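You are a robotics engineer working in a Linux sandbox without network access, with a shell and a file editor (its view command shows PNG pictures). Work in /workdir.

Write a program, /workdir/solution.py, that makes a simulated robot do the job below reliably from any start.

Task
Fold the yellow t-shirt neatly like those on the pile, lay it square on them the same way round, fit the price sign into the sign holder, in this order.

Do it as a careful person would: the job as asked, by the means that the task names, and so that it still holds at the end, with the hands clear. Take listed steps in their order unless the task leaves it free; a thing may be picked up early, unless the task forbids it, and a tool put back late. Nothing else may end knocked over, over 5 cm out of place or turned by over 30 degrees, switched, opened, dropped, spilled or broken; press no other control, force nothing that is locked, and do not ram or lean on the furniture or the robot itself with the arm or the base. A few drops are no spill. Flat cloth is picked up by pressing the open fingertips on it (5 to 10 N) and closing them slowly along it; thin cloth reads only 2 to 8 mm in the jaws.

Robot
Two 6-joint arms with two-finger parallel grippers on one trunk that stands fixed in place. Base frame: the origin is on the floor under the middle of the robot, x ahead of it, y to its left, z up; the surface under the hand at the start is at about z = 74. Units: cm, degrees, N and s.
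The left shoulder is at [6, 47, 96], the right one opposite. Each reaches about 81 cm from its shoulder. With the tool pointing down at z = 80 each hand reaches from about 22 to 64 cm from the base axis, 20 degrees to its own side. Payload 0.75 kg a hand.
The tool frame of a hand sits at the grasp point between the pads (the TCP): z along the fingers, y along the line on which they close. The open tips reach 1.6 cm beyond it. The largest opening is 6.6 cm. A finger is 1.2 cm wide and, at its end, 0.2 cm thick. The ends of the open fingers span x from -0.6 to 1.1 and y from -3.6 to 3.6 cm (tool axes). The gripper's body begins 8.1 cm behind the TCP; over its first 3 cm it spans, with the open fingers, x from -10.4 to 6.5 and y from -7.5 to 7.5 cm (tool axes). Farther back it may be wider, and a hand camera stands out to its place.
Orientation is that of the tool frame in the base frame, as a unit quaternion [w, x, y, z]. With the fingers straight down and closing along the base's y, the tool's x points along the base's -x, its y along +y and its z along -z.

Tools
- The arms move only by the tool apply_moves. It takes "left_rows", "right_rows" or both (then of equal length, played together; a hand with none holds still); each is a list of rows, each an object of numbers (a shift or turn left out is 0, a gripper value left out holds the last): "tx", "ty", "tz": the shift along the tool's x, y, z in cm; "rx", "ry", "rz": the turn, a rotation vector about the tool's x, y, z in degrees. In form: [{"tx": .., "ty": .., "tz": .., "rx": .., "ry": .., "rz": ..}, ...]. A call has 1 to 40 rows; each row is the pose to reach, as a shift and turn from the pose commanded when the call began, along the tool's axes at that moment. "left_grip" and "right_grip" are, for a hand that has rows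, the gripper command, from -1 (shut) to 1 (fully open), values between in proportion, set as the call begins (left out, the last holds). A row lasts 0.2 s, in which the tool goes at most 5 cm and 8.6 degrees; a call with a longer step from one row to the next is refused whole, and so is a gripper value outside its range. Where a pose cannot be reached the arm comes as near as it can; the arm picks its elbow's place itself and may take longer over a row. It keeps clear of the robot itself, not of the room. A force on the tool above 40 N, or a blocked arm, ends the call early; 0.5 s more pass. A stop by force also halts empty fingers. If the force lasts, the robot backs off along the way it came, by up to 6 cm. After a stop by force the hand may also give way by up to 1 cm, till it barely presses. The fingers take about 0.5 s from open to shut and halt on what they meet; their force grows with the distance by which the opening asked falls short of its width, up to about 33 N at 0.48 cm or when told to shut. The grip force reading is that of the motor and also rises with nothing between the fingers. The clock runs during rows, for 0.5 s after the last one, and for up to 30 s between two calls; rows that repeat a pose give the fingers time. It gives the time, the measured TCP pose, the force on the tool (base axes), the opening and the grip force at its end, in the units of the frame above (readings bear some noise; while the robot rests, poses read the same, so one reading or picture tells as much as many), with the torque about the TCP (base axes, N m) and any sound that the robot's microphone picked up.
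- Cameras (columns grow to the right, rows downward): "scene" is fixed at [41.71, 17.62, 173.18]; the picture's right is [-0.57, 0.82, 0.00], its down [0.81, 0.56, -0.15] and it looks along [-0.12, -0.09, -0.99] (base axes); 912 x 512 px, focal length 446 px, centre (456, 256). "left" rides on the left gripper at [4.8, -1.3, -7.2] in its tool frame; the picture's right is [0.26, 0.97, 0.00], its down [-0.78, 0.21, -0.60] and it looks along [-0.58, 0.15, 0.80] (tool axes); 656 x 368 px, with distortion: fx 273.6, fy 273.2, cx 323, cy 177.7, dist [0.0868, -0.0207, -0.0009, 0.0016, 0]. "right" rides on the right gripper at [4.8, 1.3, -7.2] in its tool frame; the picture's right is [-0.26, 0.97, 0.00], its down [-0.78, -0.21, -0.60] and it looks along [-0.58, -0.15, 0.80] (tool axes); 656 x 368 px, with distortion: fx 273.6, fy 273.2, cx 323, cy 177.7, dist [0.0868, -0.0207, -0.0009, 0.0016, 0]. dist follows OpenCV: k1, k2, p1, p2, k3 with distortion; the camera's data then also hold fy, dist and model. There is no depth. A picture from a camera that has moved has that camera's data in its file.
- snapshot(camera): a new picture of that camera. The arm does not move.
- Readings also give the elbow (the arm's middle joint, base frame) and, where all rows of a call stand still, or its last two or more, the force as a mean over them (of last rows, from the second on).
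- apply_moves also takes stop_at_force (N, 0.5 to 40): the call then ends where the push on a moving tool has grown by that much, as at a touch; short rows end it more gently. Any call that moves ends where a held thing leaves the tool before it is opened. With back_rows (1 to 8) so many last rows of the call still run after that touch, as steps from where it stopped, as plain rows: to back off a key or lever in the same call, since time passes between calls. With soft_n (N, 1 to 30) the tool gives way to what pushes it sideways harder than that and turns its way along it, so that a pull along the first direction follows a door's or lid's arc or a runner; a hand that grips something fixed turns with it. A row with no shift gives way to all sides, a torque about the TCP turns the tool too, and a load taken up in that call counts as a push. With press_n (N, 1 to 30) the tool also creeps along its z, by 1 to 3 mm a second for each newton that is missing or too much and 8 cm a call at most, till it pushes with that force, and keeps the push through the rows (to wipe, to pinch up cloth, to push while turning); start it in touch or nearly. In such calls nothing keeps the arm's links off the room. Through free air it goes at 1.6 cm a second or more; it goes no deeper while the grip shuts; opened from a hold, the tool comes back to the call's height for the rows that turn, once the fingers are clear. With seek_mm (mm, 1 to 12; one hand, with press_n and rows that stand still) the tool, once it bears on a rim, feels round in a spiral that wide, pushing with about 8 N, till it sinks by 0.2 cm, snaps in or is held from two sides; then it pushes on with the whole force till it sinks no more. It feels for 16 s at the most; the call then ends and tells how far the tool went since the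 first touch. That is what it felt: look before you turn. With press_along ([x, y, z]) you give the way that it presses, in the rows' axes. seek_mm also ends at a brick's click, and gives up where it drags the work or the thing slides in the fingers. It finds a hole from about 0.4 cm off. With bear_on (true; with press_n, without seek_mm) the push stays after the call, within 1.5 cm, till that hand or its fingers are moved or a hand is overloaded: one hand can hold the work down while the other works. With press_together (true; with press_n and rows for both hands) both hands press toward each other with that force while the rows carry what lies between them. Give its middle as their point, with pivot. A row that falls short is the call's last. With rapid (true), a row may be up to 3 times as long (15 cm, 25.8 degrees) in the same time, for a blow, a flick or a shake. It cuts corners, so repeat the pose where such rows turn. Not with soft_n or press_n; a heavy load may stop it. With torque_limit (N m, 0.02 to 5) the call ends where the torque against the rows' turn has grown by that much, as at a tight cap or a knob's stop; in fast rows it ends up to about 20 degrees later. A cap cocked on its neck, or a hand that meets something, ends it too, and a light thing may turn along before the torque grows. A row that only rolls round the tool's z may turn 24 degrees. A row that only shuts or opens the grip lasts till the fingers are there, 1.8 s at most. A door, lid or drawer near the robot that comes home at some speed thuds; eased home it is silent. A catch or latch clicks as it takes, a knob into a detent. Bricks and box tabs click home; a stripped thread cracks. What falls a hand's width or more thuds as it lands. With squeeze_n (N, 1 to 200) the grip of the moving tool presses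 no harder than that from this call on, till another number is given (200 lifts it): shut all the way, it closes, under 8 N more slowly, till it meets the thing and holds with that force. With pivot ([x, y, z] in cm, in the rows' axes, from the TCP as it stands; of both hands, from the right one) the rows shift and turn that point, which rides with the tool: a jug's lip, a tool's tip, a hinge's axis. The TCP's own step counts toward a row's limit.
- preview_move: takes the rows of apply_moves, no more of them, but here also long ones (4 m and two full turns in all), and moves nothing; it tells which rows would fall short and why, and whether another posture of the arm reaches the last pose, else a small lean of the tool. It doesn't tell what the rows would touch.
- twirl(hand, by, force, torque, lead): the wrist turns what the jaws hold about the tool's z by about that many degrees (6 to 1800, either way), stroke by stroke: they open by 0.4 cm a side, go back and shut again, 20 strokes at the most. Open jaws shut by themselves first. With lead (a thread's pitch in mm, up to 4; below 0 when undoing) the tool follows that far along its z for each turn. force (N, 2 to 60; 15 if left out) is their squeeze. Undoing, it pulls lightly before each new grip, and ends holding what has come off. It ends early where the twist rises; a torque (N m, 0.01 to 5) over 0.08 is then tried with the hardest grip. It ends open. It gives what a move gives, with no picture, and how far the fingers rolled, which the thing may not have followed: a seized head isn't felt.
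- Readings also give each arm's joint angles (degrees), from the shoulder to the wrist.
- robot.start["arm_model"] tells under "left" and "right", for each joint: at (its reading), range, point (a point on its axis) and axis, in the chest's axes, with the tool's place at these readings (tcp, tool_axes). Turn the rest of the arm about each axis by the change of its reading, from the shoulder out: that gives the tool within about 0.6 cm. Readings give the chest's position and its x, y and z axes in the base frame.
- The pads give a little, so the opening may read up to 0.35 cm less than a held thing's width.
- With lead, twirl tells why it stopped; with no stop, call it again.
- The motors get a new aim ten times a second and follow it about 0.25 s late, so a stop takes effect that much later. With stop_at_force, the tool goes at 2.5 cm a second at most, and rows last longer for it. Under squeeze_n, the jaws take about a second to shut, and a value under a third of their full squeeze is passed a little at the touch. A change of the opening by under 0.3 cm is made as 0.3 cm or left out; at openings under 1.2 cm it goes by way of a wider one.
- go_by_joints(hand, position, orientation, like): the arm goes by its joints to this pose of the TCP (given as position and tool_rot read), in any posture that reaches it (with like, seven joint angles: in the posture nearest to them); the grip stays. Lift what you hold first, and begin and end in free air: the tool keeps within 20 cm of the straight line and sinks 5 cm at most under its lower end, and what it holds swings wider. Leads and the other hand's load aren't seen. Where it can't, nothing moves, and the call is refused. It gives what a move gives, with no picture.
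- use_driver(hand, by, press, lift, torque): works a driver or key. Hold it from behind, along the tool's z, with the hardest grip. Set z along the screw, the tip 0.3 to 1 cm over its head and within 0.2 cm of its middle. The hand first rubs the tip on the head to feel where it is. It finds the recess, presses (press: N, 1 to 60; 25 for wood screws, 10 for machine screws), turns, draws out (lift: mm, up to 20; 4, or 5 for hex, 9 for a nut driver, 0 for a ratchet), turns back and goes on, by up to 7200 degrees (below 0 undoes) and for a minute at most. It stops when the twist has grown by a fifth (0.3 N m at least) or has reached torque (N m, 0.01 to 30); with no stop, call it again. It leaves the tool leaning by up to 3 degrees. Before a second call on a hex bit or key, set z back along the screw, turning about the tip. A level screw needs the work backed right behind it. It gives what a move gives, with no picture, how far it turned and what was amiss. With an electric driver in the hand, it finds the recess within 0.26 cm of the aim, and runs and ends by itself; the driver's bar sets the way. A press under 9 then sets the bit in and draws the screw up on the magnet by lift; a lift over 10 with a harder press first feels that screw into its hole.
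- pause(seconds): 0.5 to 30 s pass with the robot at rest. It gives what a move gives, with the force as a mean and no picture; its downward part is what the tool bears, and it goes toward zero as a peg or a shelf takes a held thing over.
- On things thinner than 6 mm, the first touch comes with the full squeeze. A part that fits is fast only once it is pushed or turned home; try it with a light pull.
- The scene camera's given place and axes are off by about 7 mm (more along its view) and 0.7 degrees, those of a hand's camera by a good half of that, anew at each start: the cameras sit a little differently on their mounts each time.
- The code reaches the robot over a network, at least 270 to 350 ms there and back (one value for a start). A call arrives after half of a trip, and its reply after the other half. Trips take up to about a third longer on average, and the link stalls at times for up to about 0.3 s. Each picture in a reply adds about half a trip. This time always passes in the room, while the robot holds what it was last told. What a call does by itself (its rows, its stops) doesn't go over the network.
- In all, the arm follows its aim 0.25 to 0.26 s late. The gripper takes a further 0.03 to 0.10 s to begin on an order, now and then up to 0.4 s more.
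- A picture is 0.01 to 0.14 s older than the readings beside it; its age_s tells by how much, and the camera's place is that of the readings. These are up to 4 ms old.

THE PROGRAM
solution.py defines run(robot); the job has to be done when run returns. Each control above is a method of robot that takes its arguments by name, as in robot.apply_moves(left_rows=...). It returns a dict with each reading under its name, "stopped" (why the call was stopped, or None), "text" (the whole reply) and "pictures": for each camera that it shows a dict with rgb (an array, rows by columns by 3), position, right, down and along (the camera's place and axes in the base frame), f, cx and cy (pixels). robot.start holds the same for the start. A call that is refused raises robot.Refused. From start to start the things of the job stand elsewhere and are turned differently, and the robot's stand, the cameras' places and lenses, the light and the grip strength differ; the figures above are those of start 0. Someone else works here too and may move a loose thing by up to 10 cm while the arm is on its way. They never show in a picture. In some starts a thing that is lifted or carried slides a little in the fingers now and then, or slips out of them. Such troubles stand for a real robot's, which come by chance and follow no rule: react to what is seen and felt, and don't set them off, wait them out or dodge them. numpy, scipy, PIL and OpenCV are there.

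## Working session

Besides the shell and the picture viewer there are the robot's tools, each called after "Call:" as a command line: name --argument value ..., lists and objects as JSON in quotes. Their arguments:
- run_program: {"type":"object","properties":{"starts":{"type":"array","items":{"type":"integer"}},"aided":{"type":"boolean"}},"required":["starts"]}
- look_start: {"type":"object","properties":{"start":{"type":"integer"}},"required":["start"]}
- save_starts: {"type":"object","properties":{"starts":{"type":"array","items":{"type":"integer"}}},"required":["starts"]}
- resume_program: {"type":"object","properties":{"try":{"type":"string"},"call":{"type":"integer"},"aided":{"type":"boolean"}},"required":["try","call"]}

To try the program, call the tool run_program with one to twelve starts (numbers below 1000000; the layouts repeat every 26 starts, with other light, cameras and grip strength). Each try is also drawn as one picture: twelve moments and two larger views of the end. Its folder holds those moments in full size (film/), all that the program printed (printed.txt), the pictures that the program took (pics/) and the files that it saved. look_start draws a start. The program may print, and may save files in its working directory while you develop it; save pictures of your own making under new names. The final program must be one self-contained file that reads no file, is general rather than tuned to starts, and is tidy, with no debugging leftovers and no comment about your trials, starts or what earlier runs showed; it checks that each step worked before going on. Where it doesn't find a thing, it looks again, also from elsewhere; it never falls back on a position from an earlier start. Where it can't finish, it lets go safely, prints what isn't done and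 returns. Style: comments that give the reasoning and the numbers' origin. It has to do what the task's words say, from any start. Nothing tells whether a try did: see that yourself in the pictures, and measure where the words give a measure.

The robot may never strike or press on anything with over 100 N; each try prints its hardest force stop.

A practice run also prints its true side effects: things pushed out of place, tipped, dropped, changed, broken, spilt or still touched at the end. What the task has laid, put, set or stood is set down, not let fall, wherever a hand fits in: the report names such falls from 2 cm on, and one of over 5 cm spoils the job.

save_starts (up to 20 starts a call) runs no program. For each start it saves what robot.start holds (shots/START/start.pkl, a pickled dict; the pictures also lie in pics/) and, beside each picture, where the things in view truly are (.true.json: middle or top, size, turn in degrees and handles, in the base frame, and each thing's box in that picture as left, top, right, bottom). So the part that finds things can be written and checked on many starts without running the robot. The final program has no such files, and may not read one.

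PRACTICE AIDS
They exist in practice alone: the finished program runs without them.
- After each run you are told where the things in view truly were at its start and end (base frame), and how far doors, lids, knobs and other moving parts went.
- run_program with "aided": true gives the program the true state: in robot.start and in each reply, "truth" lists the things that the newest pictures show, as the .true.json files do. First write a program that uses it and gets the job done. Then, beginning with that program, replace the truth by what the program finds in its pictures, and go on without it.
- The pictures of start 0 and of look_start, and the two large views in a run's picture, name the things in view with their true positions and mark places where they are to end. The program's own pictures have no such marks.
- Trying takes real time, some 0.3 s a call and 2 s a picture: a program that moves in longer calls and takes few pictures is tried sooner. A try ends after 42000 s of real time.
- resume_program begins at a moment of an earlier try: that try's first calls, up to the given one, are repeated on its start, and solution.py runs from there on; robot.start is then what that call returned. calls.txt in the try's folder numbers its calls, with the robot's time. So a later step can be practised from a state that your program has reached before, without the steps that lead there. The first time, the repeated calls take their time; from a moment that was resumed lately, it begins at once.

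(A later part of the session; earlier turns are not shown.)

View /workdir/view/a.jpg

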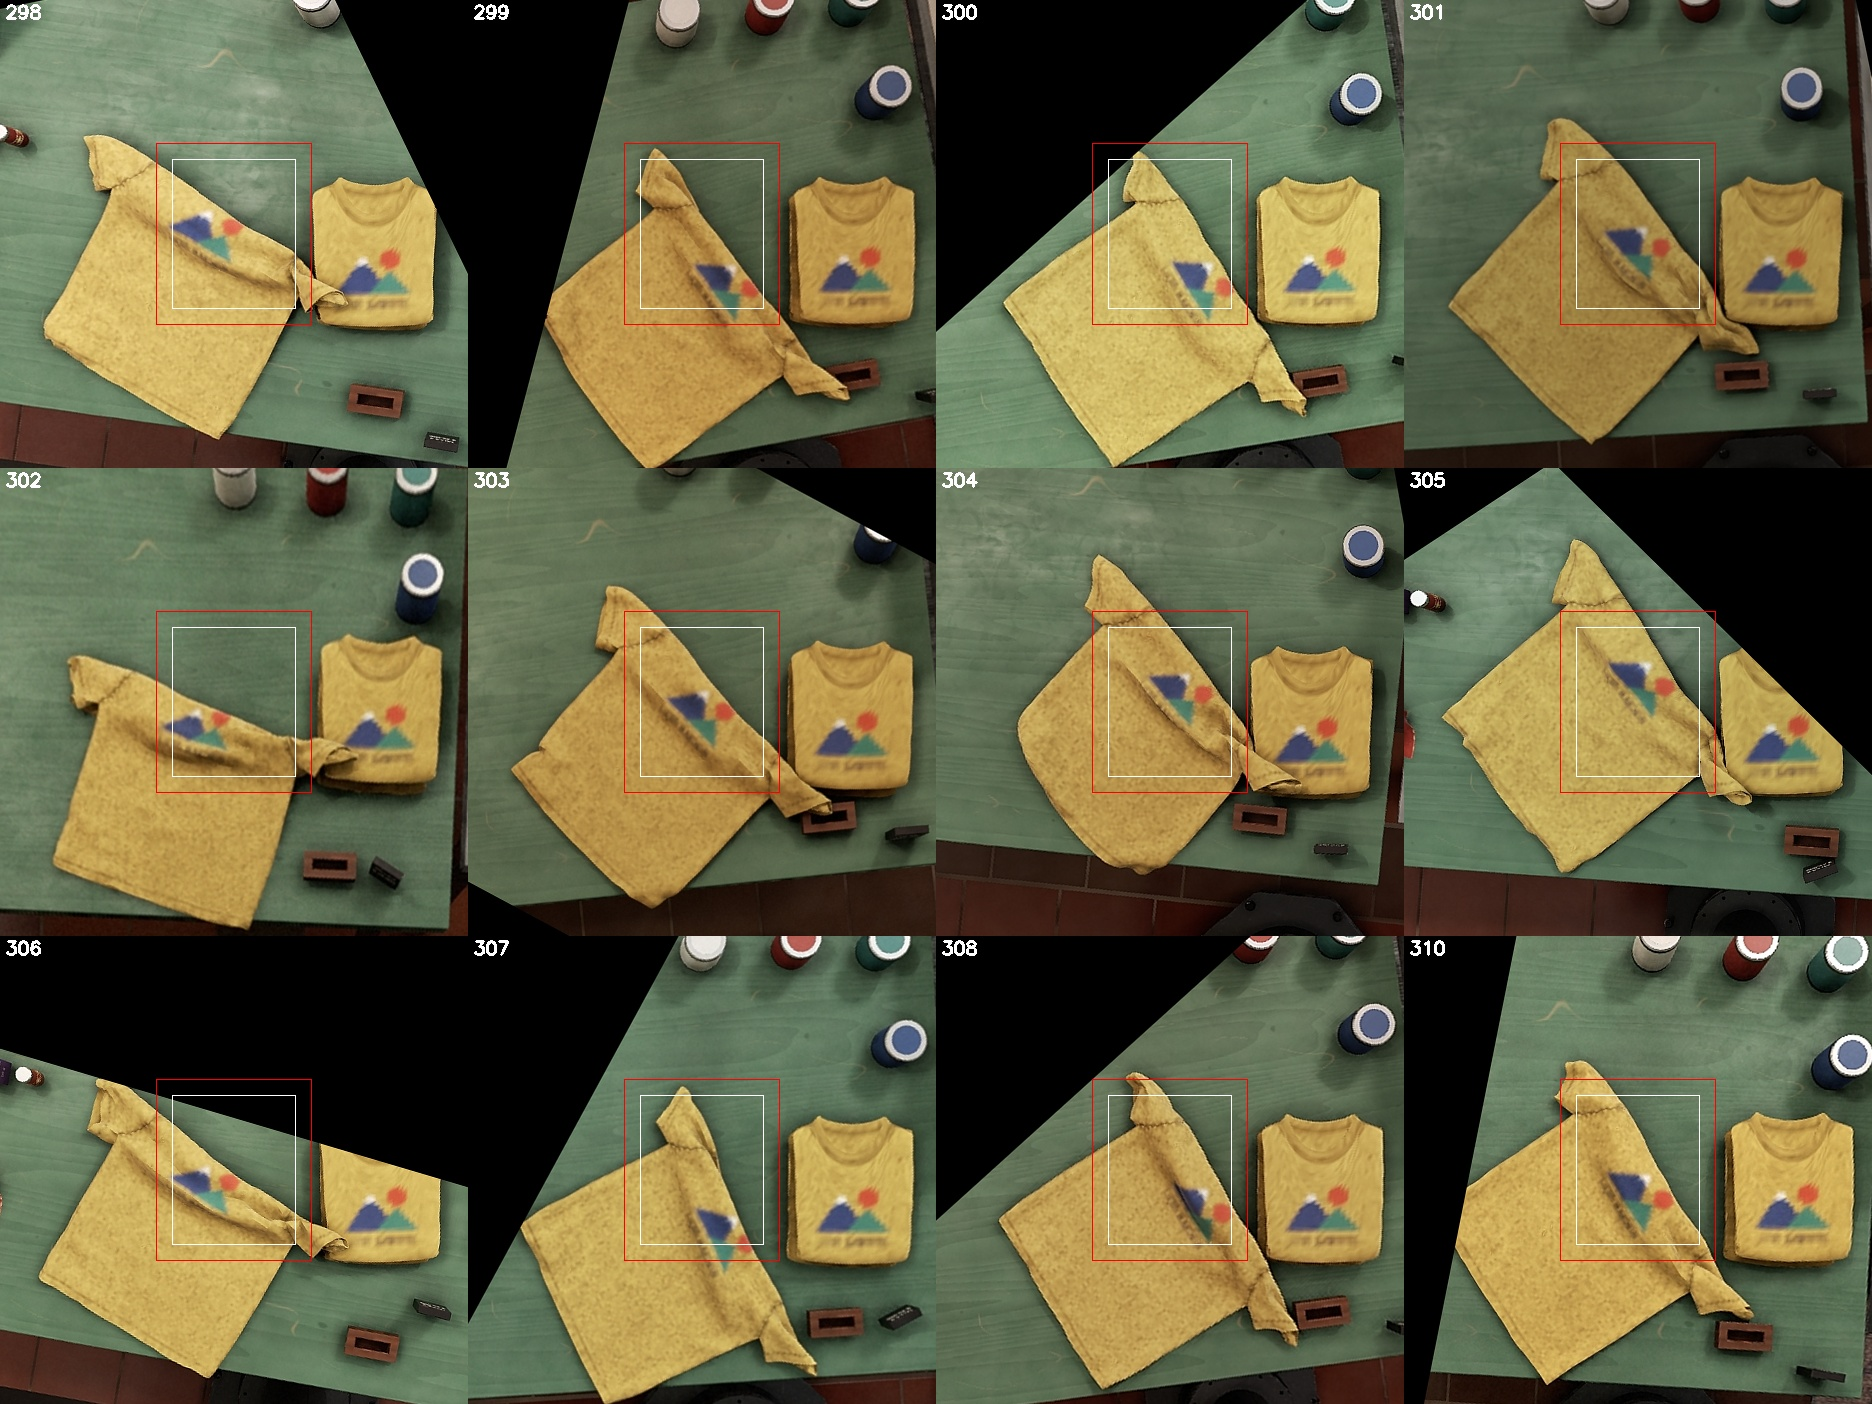

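```bash
cd /workdir; wc -l src/*.py solution.py
```

```text
    61 src/dev.py
   120 src/p1.py
   296 src/p2.py
   473 src/p3.py
   243 src/p4.py
   615 src/p5.py
   224 src/p6.py
  1929 solution.py
  3961 total
```

```bash
cd /workdir; cat src/p5.py
```

```text
# ---------------------------------------------------------------- the job

SIDES = {"left": 1, "right": -1}


class Grip(NamedTuple):
    """A pinch of cloth: where, the hand's heading, the jaws' opening, the shift for another try,
    the least tilt of the hand, its roll, which lowers the finger on its right, and how thick
    a good hold reads at least."""
    spot: np.ndarray
    heading: float
    jaws: float
    shift: np.ndarray
    tilt: float = 0.0
    roll: float = 0.0
    thick: float = HELD


class Job:
    def __init__(self, robot):
        self.robot, self.arms = robot, Arms(robot)
        self.camera_error = ()
        self.mounts = {hand: np.zeros(3) for hand in HANDS}      # the hand cameras' errors
        self.room = self.home = self.last_view = None
        self.heap_moved = False
        self.taken_at = {}          # for each hand that holds something, the pose it took it in

    # ------------------------------------------------------------ looking

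    def picture(self, camera):
        return self.robot.snapshot(camera=camera)["pictures"][camera]

    def scene(self):
        return View(self.picture("scene"), *self.camera_error)

    def hand_view(self, hand):
        picture = self.picture(hand)
        (read, read_turn), (true, true_turn) = self.arms.reading(hand), self.arms.pose(hand)
        turn, lens = true_turn * read_turn.inv(), np.array(picture["position"]) - read
        return View(picture, true + turn.apply(lens) + true_turn.apply(self.mounts[hand]) - read - lens, turn)

    def views(self, *spots):
        """The scene with the hands out of it; then, if more is asked for, each spot from a hand."""
        self.arms.park()
        self.last_view = self.scene()
        yield self.last_view
        for spot in spots:
            hand = min(HANDS, key=lambda hand: distance(hand, spot))
            # The camera sees past the fingers best some 20 cm ahead of a hand held this high.
            out = way(bearing(hand, spot)) * max(distance(hand, spot) - 20, 24)
            self.arms.go(hand, radial(hand, at(SHOULDER[hand] + out, 112), 10), jaws=6.6, hold=2)
            view = self.hand_view(hand)
            self.arms.park()
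            yield view

    def search(self, finder, *spots):
        return next((found for found in map(finder, self.views(*spots)) if found is not None), None)

    def find(self, what, finder, *spots):
        found = self.search(finder, *spots)
        if found is None:
            raise Trouble(f"the {what} is not to be seen")
        return found

    def disturbed(self):
        """Whether there now is cloth where the last look showed bare table: someone has moved it."""
        bare = ndimage.binary_erosion(Chart.of(self.last_view, "table", TABLE) > 0.5, iterations=3)
        view = self.scene()
        # The darkest sides of the arms may take on any hue.
        area = np.sum(bare & (Chart.of(view, "cloth", TABLE) > 0.5) & (Chart.of(view, "light", TABLE) > -0.5)) * Chart.STEP ** 2
        log('DISTURBED', area)  #DEV
        return area > 12

    def calibrate(self):
        """Show the shut fingertips to the scene camera, to make arms and camera agree."""
        arms, picture = self.arms, self.picture("scene")
        empty, sightings = View(picture), []
        # Wrists bent down and up by turns, which tells the forearm's error from the waist's.
        for count, (z, dx, dy, least) in enumerate([(104, 8, 10, 30), (104, -4, 10, 30), (94, -4, 10, 85), (94, 8, 10, 85),
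                                                    (98, 2, 14, 85), (108, 2, 7, 60)]):
            if count >= 4 and all(sum(seen[0] == hand for seen in sightings) >= 3 for hand in HANDS):
                break
            axis = empty.axes[2]
            middle = np.clip(empty.position + axis * (z - empty.position[2]) / axis[2], (36, -6, z), (46, 12, z))
            poses = {}
            for hand, side in SIDES.items():
                point = middle + vec(dx, dy * side, 0)
                # Seen from less than 60 degrees off its length, the gripper hides its fingertips.
                tilts = [tilt for tilt in range(least, 90, 5)
                         if aim(bearing(hand, point), tilt).apply(UP) @ unit(point - empty.position) < 0.5]
                poses[hand] = leaned(hand, point, aim(bearing(hand, point), min(tilts, default=90)))
            arms.move({hand: [pose] for hand, pose in poses.items()}, dict.fromkeys(HANDS, 0), hold=2)
            view = self.scene()
            for hand in HANDS:
                point, turn = arms.reading(hand)
                tip = point + TIP * turn.apply(UP)
                offset = fingertip_offset(view, empty, tip, turn.apply(UP))
                if offset is not None:
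                    sightings.append((hand, (point, turn), view.project(tip + offset)))
        self.camera_error, errors = fit_errors(picture, sightings)
        log('CAL', len(sightings), self.camera_error[0], self.camera_error[1].as_rotvec(degrees=True), *errors.values())  #DEV
        for hand in HANDS:
            arms.set_errors(hand, errors[hand])

    def calibrate_hand_camera(self, hand, *spots):
        """Show a hand's camera its own open fingers, with the table behind them."""
        for spot in spots:
            self.arms.go(hand, radial(hand, at(spot, 93)), jaws=6.6, hold=2)
            error = mount_error(View(self.picture(hand)), *self.arms.reading(hand))
            if error is not None:
                self.mounts[hand] = error
                return

    def survey(self):
        """Find the holder, the sign and the pile, and map the table."""
        self.arms.park()
        self.calibrate()
        ahead = [vec(x, y, 0) for x in (40, 60) for y in (-15, 15)]
        holder = self.find("sign holder", find_holder, *ahead)
        sign = self.find("sign", lambda view: find_sign(view, holder), holder(-10), holder(-10, -12), holder(10))
        self.home = self.find("pile", find_pile, *ahead[::-1])
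        self.room = Room(self.last_view, holder, sign, self.home)
        self.calibrate_hand_camera("right", holder(-8, -3), holder(-14, -8), holder(0, 0), holder(-14, 0))
        log('SURVEY', holder, sign, self.home, 'edge', self.room.edge)  #DEV

    def check_things(self):
        """Note where pile and sign are in the last view, in case someone has moved them."""
        room, view = self.room, self.last_view
        room.sign, pile = find_sign(view, room.holder) or room.sign, find_pile(view, room.pile)
        if pile and not pile.near(room.pile, 1.5, 8):
            log('PILE MOVED', room.pile, pile)  #DEV
            self.home = Place(self.home.origin + pile.origin - room.pile.origin,
                              self.home.heading + pile.heading - room.pile.heading)
            room.pile = pile

    def hover(self, points):
        """Bring the hands over these points. False if things were moved since the last look."""
        self.arms.move({hand: [radial(hand, at(point, 93))] for hand, point in points.items()})
        return not self.disturbed()

    def look_again(self):
        next(self.views())
        self.check_things()

    # ------------------------------------------------------------ the pile

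    def drag(self, hand, start, shift, turn):
        """Press the open fingertips on something and draw it along by friction, turning it."""
        arms, heading = self.arms, bearing(hand, start + shift / 2)
        shift = shift + 0.6 * unit(shift)         # the soft arm ends about that short
        steps = [(start + shift * share, heading + turn * (share - 0.5)) for share in np.linspace(0, 1, 7)]
        tilt = next((tilt for tilt in range(10, 47, 3) if all(posture(hand, *touching(*step, tilt))[0] > 1 for step in steps)), 47)
        poses = [touching(*step, tilt) for step in steps]
        arms.touch_down({hand: poses[0]}, {hand: 6.6})
        arms.press(hand, 8)
        off = arms.aimed[hand][0] - poses[0][0]
        arms.go(hand, *[(point + off, rotation) for point, rotation in poses[1:]], step=1, hold=1, **arms.pressing(hand, 8))
        arms.lift([hand], 8)

    def bring_pile(self):
        """Draw the pile to where both hands reach it."""
        room = self.room
        for count in range(5):
            _, stroke = room.plan(self.home)
            log('PLAN', _, stroke)  #DEV
            if stroke is None:
                return
            if self.hover({stroke.hand: stroke.start}):
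                self.drag(stroke.hand, at(stroke.start, PILE_TOP), stroke.shift, stroke.pile.heading - room.pile.heading)
                room.pile = self.find("pile", lambda view: find_pile(view, stroke.pile), stroke.pile.origin)
                log('PILE want', stroke.pile, 'got', room.pile, room.lay_cost(room.pile.origin, room.pile.heading))  #DEV
                if room.lay_cost(room.pile.origin, room.pile.heading) < 2.5 + 1.5 * count and room.return_cost(self.home) < 10:
                    return
            else:
                self.look_again()
        # At this cost the hands fall short by 3 cm.
        if room.lay_cost(room.pile.origin, room.pile.heading) > 35:
            raise Trouble("the pile does not come within reach")

    def push_pile(self):
        """Push the pile homeward by its lowest shirt; pressing on top would only shift the new one."""
        arms, room = self.arms, self.room
        if self.home.near(room.pile, *MAY_STAY) or room.push_home(self.home) is None:
            return
        rim = room.pile.to_base(Likeness.POINTS)
        stack = self.find("pile", lambda view: Likeness(view, room.pile) if view.sees(rim).mean() > 0.55 else None, room.pile.origin)
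        for _ in range(8):
            stroke = None if self.home.near(room.pile, *MAY_STAY) else room.push_home(self.home)
            if stroke is None:
                break
            log('PUSH', stroke)  #DEV
            hand, along = stroke.hand, unit(stroke.shift)
            length = np.linalg.norm(stroke.shift) + 0.5      # the soft arm ends about that short
            points = [at(stroke.start + along * s, TABLE + 1.3) for s in (*np.linspace(-RUN_UP, length, 5), length - 2.5)]
            poses = [touching(point, *level(hand, point, stroke.heading, 25)) for point in points]
            if self.hover({hand: points[0]}):
                arms.go(hand, leaned(hand, poses[0][0] + UP * 9, poses[0][1]), jaws=0)
                arms.go(hand, (poses[0][0] + UP * 7 - at(arms.lag(hand), 0), poses[0][1]))
                arms.go(hand, (arms.aimed[hand][0] - UP * 7, poses[0][1]), step=2)
                lag = arms.lag(hand)
                arms.go(hand, *[(point - lag, turn) for point, turn in poses], step=1)
                arms.lift([hand], 10)
            room.pile = self.find("pile", lambda view: stack.find(view, stroke.pile), stroke.pile.origin)
            log('PILE want', stroke.pile, 'got', room.pile, 'home', self.home)  #DEV

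    def return_pile(self):
        self.push_pile()
        if not self.home.near(self.room.pile, 4.5, 28):
            raise Trouble("the pile cannot be pushed home")

    # ------------------------------------------------------------ the shirt

    def find_shirt(self):
        """The points that the loose shirt covers, from a view that shows all of it."""
        def whole(view):
            cloth = loose_cloth(view, self.room.pile)
            return cloth if cloth is not None and whole_in_view(view, cloth) else None

        self.look_again()
        part = loose_cloth(self.last_view, self.room.pile)
        if part is not None and whole_in_view(self.last_view, part):
            return part
        spots = [] if part is None else [part.mean(0)]
        return self.find("shirt", whole, *spots, vec(52, 35, 0), vec(42, 22, 0), vec(60, 20, 0))

    def slide_heap(self, middle, spots, goal):
        """Slide the heap by its top till the right sleeve's spot is at the goal, the other left of it."""
        arms, swing = self.arms, wrap(80 - heading_of(spots["left"] - spots["right"]))
        point, lean = radial("left", at(middle, TABLE + 2.6))
        arms.go("left", (point + UP * 6, lean), (point, lean), jaws=6.6, step=3)
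        arms.set_jaws({"left": 0})
        # Passing within 5 cm, the sleeve would catch on the pile's corner; so its way bends round that.
        path = np.linspace(spots["right"], goal, 11)
        gaps = self.room.to_pile(path)
        k = gaps.argmin()
        bend = [(k / 10, path[k] + (8 - gaps[k]) * unit(path[k] - self.room.pile.origin))] if 0 < k < 10 and gaps[k] < 5 else []
        for share, spot in bend + [(1, goal)]:
            turn = Rot.from_euler("z", swing * share, degrees=True)
            pose = leaned("left", at(spot + turn.apply(middle - spots["right"]), TABLE + 3.5), turn * aim(bearing("left", point)))
            for _ in range(3):                    # the loose folds give, which the robot reports as a loss
                if arms.go("left", pose, step=3):
                    break
        arms.set_jaws({"left": 4.3})
        arms.lift(["left"], 14)

    def tow(self, spot, goal):
        """Draw a sleeve's end over the table with the left hand."""
        self.pinch({"left": Grip(spot, bearing("left", spot), 4, -1.2 * way(bearing("left", spot)))})
        turn = self.arms.aimed["left"][1]
        self.carry({"left": [leaned("left", at(point, TABLE + 3.5), turn) for point in (spot, goal)]}, step=2)
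        self.release(["left"], 3)

    def place_heap(self, pile):
        """Get the heap clear of a pile at that place, and both sleeves' ends within reach. Gives these."""
        for count in range(5):
            cloth = self.find_shirt()
            # As first found, the right cuff stands open, and its top seems to stick out farthest.
            room, (right, left) = self.room.with_things(pile=pile), sleeve_ends(cloth, 0 if self.heap_moved else -25)
            # A fold of the heap lies on the left sleeve, from 2 cm behind its end on.
            ends = Place(left, heading_of(left - right) - 90)
            spots = {"right": right + 1.5 * ends.left, "left": ends(0.5, -1.2)}
            spare, goal = min(room.pinch_room(hand, spot) for hand, spot in spots.items()), room.heap_place()
            miss = np.linalg.norm(spots["right"] - goal)
            log('HEAP', len(cloth) / 16, cloth.mean(0), *spots.values(), spare, room.to_pile(cloth).min(), goal)  #DEV
            spots = self.cheat(spots, cloth)  #DEV
            if (spare > -0.7 * count and room.to_pile(cloth).min() > -count) or miss < 2:
                return spots
            if self.heap_moved and room.pinch_room("left", spots["right"]) > -2 and miss < 16:
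                if self.hover({"left": spots["right"]}):
                    self.tow(spots["right"], goal)
            elif self.hover({"left": cloth.mean(0)}):
                self.slide_heap(cloth.mean(0), spots, goal)
                self.heap_moved = True
        raise Trouble("the shirt's sleeves do not come within reach")

    def pinch(self, grips):
        """Press the open fingertips on the cloth and shut them along it, hand after hand.
< truncated lines 280-370 >
...), 4, -0.7 * side * across) for hand, side in SIDES.items()})
        # The heap's bulk lies on the shoulders, and would wrap round them if they were lifted
        # straight up. Drawn ahead, low and taut, they come out from under it. The right hand has
        # to clear the pile.
        line = Place(spots["left"], -12)
        span = np.linalg.norm(spots["left"] - spots["right"])
        self.carry({"left": [carrying("left", line(ahead, 0, z), 15) for ahead, z in ((1, 79), (8, 82), (18, 88), (18, 96))],
                    "right": [carrying("right", line(ahead, -width, z), 15)
                              for ahead, width, z in ((1, span, 87), (8, span / 2 + 18, 89), (18, 42, 91), (18, 43, 96))]}, step=3)

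    def find_sleeves(self, chest):
        """Where to pinch the sleeves that lie to both sides of that place; None if one offers no hold."""
        room, spots = self.room, {}
        for hand, side in SIDES.items():
            # Held nearer to the armpits, the shirt would tuck its shoulders under as it is spread.
            sleeve = chest.to_base(combinations(np.arange(-2.5, 4.5, 0.5), side * np.arange(14, SLEEVE - 0.5, 0.5), [TABLE + 0.7]))
            free = (room.pinch_room(hand, sleeve) > -2) & ~Chart.read(room.off_table, sleeve + 2 * side * chest.left)

            def end(view):
                # Well within the cloth, as far out as can be, and near the line through the chest.
                points = sleeve[free & np.all([view.sample("cloth", sleeve + way(heading)) > 0.5 for heading in range(0, 360, 60)], 0)]
                own = chest.to_own(points)
                return points[(side * own[:, 1] - 0.3 * np.abs(own[:, 0])).argmax()] if len(points) > 8 else None

            spots[hand] = self.search(end, sleeve.mean(0)) if free.sum() > 8 else None
            log('SLEEVE', hand, free.sum(), None if spots[hand] is None else chest.to_own(spots[hand]))  #DEV
            if spots[hand] is None:
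                return None
        return spots

    def spread_again(self, hem, chest):
        """Take the shirt up by its sleeves, which lie to both sides of that place, and spread it
        anew. False if they offer no hold."""
        spots = self.find_sleeves(chest)
        if spots is None or not self.hover(spots):
            return False
        self.pinch({hand: Grip(spots[hand], chest.heading + 90, 4, -0.5 * side * chest.left) for hand, side in SIDES.items()})
        # Cloth that lies across the pile takes 4 cm more for the way up and down.
        slack = 2 * (self.room.to_pile(chest.origin) < 0)
        self.carry({hand: [carrying(hand, at(spots[hand] + out * side * chest.left, z), 15) for out, z in ((0, 84), (slack, 96), (slack, 112))]
                    for hand, side in SIDES.items()}, step=3)
        left, right = (chest.to_own(spots[hand])[1] for hand in HANDS)
        self.shake_out(Place(hem(0, (left + right) / 2), hem.heading), (left - right) / 2 + slack)
        return True

    def shake_out(self, hem, half_span):
        """Shake the shirt out as it hangs by its sleeves, and lay it down face up, its hem there."""
        arms, room, middle = self.arms, self.room, Place(hem(*SPREAD_FROM), hem.heading)

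        def routes(*path):
            points = {hand: [middle(ahead, half_span * side, z) for ahead, z in path] for hand, side in SIDES.items()}
            return {hand: [carrying(hand, at(point, max(point[2], room.height(point, 3) + 4)), 15) for point in points[hand]]
                    for hand in HANDS}

        self.carry(routes((12, 117)))
        arms.play(routes(*[(ahead, 117) for ahead in (16, 18, 14, 9, 6, 10, 15, 18, 14, 10, 7, 5, 4, 3)]), rapid=True)
        self.carry(routes((0, 115)), hold=5)
        # The hem hangs 26 to 33 cm under the hands. It has to land early in either case, for cloth
        # that is still slack at the end falls back over the chest in a roll.
        self.carry(routes((-3, 109), (-1.5, 106), (1.5, 99.5), (9, 94), (26, 83), (29.5, 80)), step=3)
        self.release(HANDS, 4)

    def over_seams(self, line):
        """Bring the hands over the side seams of the shirt that should lie at about that line.
        Gives the line as it is seen; None if the shirt doesn't lie flat."""
        for _ in range(5):
            line = self.search(lambda view: find_flat(view, line), line(-10))
            if line is None:
                break
            self.check_things()
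            spots = {hand: line(0, SEAM * side) for hand, side in SIDES.items()}
            beyond = distance("right", spots["right"]) - 70
            if beyond > 2:
                shift = -line.left * (beyond + 1)
                if self.hover({"left": spots["right"]}):
                    self.tow(spots["right"], spots["right"] + shift)
                    line = Place(line.origin + shift, line.heading)
            elif self.hover(spots):
                return line
        return None

    def spread_and_double(self):
        """Spread the shirt out and double it. It is spread anew if it doesn't come to lie flat or
        is doubled awry, and put back where it was taken if a hand loses it."""
        hem = None
        for count in range(6):
            try:
                if hem is None:
                    self.lift_heap()
                    _, place = self.room.flat_place()
                    log('FLAT PLAN', place)  #DEV
                    self.shake_out(place, SLEEVE)
                    hem = place
                line = self.over_seams(Place(hem(HALF), hem.heading))
                if line is None:
                    if not self.spread_again(hem, Place(hem(28.5, SPREAD_FROM[1]), hem.heading)):
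                        break
                    continue
                fold = self.double(line)
                if count > 1 or self.lies_true(fold) or not self.spread_again(hem, Place(fold(11.5), fold.heading)):
                    return fold
            except Slip:
                log('SLIP')  #DEV
                self.let_go()
        raise Trouble("the shirt does not lie spread out")

    def lies_true(self, fold):
        """Whether the print is where it belongs for that fold. If it is over 2 cm short of there,
        the hem juts out beyond the collar; if it is askew, there is a pleat."""
        seen = self.search(lambda view: find_doubled(view, fold), fold(11))
        if self.force('doubled', 0):  #DEV
            return False  #DEV
        return bool(seen) and fold.to_own(seen.origin)[0] > -2 and fold.gap(seen)[1] < 5

    def double(self, line):
        """Lift the shirt by its side seams, at that line across it, and lay it down doubled."""
        room = self.room
        # The left hand creeps ahead by 0.5 cm as it presses. Front and back together read 0.24 cm or
        # more; if it holds the front alone, the back sags and draws the left side into a pleat.
        headings = self.pinch({"left": Grip(line(-0.5, SEAM + 0.3), line.heading + 90, 3.5, -0.3 * line.ahead, thick=0.225),
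                               "right": Grip(line(0, 0.3 - SEAM), line.heading + 90, 3.5, 0.4 * line.left, thick=0.16)})
        fold = Place(room.pile(*DOUBLED), room.pile.heading)
        log('DOUBLED PLAN', fold, room.pile)  #DEV

        def pose(hand, point, place=fold):
            # The hands turn with the shirt, lest they curl its sides.
            return carrying(hand, point, 35, headings[hand] + place.heading - line.heading - bearing(hand, point))

        def stages(place, *path):
            # The left side comes down beside the pile.
            return [{hand: place(along, SEAM * side + 0.3, PILE_TOP + z - 2.5 * (hand == "left")) for hand, side in SIDES.items()}
                    for along, z in path]

        # Both halves must hang free, although a rising arm trails by 5 cm.
        self.carry({hand: [pose(hand, stage[hand], line) for stage in stages(line, (3, 11), (6, 34))] for hand in HANDS}, step=3.5)
        self.carry({hand: [pose(hand, point)] for hand, point in stages(fold, (TRAIL, 32))[0].items()}, step=3.5, hold=3)
        self.lead(stages(fold, (TRAIL, 26), (TRAIL, 20), (TRAIL - 6, 16), (12, 9.5), (5.5, 4), (3, 2.3), (0.8, 1.8)), pose)
        self.leave_fold(-fold.ahead)
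        return fold

    def has_hem(self, fold):
        """Raise the right hand in an arc about the left one. If it holds the hem as well as the
        shoulder, that draws the hem's left corner in, and bare table shows where it lay."""
        arms = self.arms
        point, turn = arms.aimed["right"]
        corner = fold.to_base(combinations(np.arange(17, 25, 0.25), np.arange(9, 20, 0.25), [TABLE]))
        corner = corner[self.last_view.sample("cloth", corner) > 0.5]
        self.carry({"right": [leaned("right", point + UP * z - fold.ahead * back, turn) for z, back in ((5, 0.5), (10, 2))]}, step=2.5)
        bared = np.sum(self.scene().sample("table", corner) > 0.5) / 16
        log('HEM', len(corner) / 16, bared, arms.opening("right"), arms.pose("right")[0] - point)  #DEV
        # The corner may be out of view, but the thickness tells too: the shoulder alone reads 0.33 at most.
        if bared > 1.2 or arms.opening("right") > 0.335:
            return True
        self.carry({"right": [(point + UP * z - fold.ahead * back, turn) for z, back in ((4, 0.5), (0.6, 0))]}, step=2)
        return False

    def take_crease(self, fold):
        """Pinch the doubled shirt at both ends of its right crease. Gives how far along the pile
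        each hand has to set its pinch down, and the hands' headings."""
        arms, pile = self.arms, self.room.pile
        for _ in range(4):
            fold = self.search(lambda view: find_doubled(view, fold), fold(11))
            if fold is None:
                raise Trouble("the shirt does not lie neatly doubled")
            neck = Place(fold(NECK), fold.heading)
            neck = find_collar(self.last_view, neck, PILE_TOP + 1.4) or neck
            # Nearer to the pile's rounded end, the left hand's fingers would push the pile away.
            inset = max(NEAR_PINCH, -9.2 - pile.to_own(fold(0, -CREASE))[0])
            spots = {"right": neck(FAR_PINCH - NECK, -CREASE), "left": fold(inset, -CREASE)}
            if self.hover(spots):
                break
        # The jaws close across the crease, which forms it. Fingers that both rest on the top sheets
        # leave the hem behind; so the right hand is turned and rolled till one bears on the hem.
        # The other one keeps 1 cm clear of the collar, which it would drag along.
        far = Grip(spots["right"], fold.heading + 33, 5.4, -1.2 * fold.ahead, 35, 6)
        # A thin hold at the fold lets the lower half sag into a pleat.
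        near = Grip(spots["left"], fold.heading - 15, 4, 0.9 * fold.ahead, 45, thick=0.225)
        headings = self.pinch({"right": far, "left": near})
        spots = {hand: arms.tip(hand) for hand in HANDS}
        log('HELD AT', *[fold.to_own(self.arms.tip(hand)) for hand in HANDS], *[pile.to_own(self.arms.tip(hand)) for hand in HANDS], headings)  #DEV
        # Each new pinch gathers more cloth and takes the collar off the middle, so there is just one.
        if not self.has_hem(fold):
            arms.set_jaws({"right": far.jaws})
            headings.update(self.pinch({"right": far._replace(spot=far.spot + 0.5 * fold.ahead - 0.3 * fold.left)}))
            spots["right"] = arms.tip("right")
        shift = np.clip(-LAID - pile.to_own(spots["left"])[0], -1.5, 0.5)
        return {hand: pile.to_own(spot)[0] + shift for hand, spot in spots.items()}, headings

    def lay(self, along, headings):
        """Hang the doubled shirt from its right crease and lay it on the pile in a Z."""
        pile, near = self.room.pile, self.arms.tip("left")
        # A hand that twisted would pleat the cloth. Both only lean, away from each other; the left
        # one keeps the nearer to its arm's plane the more the arm is stretched, lest the forearm roll over.
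        aside = 6 + 30 * ramp(distance("left", near), 72, 60)
        leans = {"left": 50 * way(max(headings["left"] - 45, bearing("left", near) - aside) - 90),
                 "right": 35 * way(headings["right"] - 5 - 90)}

        def pose(hand, point):
            return leaned(hand, carrying(hand, point)[0], Rot.from_rotvec(leans[hand], degrees=True) * aim(headings[hand]))

        def stages(*path):
            # The fold's end hangs lower and farther right than the collar's. The left hand makes up
            # for that, which swings the lower edge toward it; so both hands keep ahead while high.
            extra = {"left": vec(1.6, 0.6, 1.0), "right": vec(1.6, 0, 0)}
            return [{hand: pile(*vec(along[hand], left, PILE_TOP + z) + extra[hand] * ramp(z, 2, 10.8)) for hand in HANDS}
                    for left, z in path]

        self.carry({hand: [pose(hand, at(self.arms.tip(hand), PILE_TOP + 13))] for hand in HANDS}, step=2.5, hold=1)
        self.carry({hand: [pose(hand, stage[hand]) for stage in stages((-1, 25), (-6.5, 38))] for hand in HANDS}, step=3.5, hold=2)
        # The left sleeve and flap go down leftward, and are drawn on a little, which smooths them.
        self.lead(stages((-6.5, 33), (-6.5, 27.5), (-1.5, 22.2), (3, 17.3), (7, 17.3), (11, 17.3), (10.6, 13.2))
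                  # The front goes back over them, while the right flap trails under it.
                  + stages((8, 12.3), (4, 10), (-3, 5), (-5.9, 2.9), (-5.9, 2.9)), pose)
        self.leave_fold(-pile.left)

    def square_packet(self):
        """See that the folded shirt lies square on the pile. If need be, slide it there by its top;
        only once, for the fingers dent it."""
        pile = self.room.pile

        def look():
            return self.find("folded shirt's print", lambda view: find_packet(view, pile), pile.origin)

        packet = look()
        if not pile.near(packet, 1.7, 9):
            hand = min(HANDS, key=lambda hand: distance(hand, packet.origin))
            self.drag(hand, packet(0, 0, STACK_TOP - 0.7), pile.origin - packet.origin, pile.heading - packet.heading)
            packet = look()
            state(self, 'squared', pile)  #DEV
        if not pile.near(packet, 2.5, 10) or jutting(self.last_view, pile) > 2.5:
            raise Trouble("the shirt does not lie neatly folded and square on the pile")

    def fold_shirt(self):
        room = self.room
        cost, stroke = room.plan(self.home)
        # The sign is moved out of the way if that helps much, or at all when room is scarce.
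        if room.with_things(sign=room.sign_aside()).plan(self.home)[0] < cost - (4 if cost < 20 else 0.5):
            self.stand_sign_aside(self.pick_sign())
            cost, stroke = room.plan(self.home)
        if stroke:
            self.place_heap(stroke.pile)
        self.bring_pile()
        self.lay(*self.take_crease(self.spread_and_double()))
        state(self, 'laid', room.pile)  #DEV
        self.inspect()  #DEV
        self.square_packet()
```

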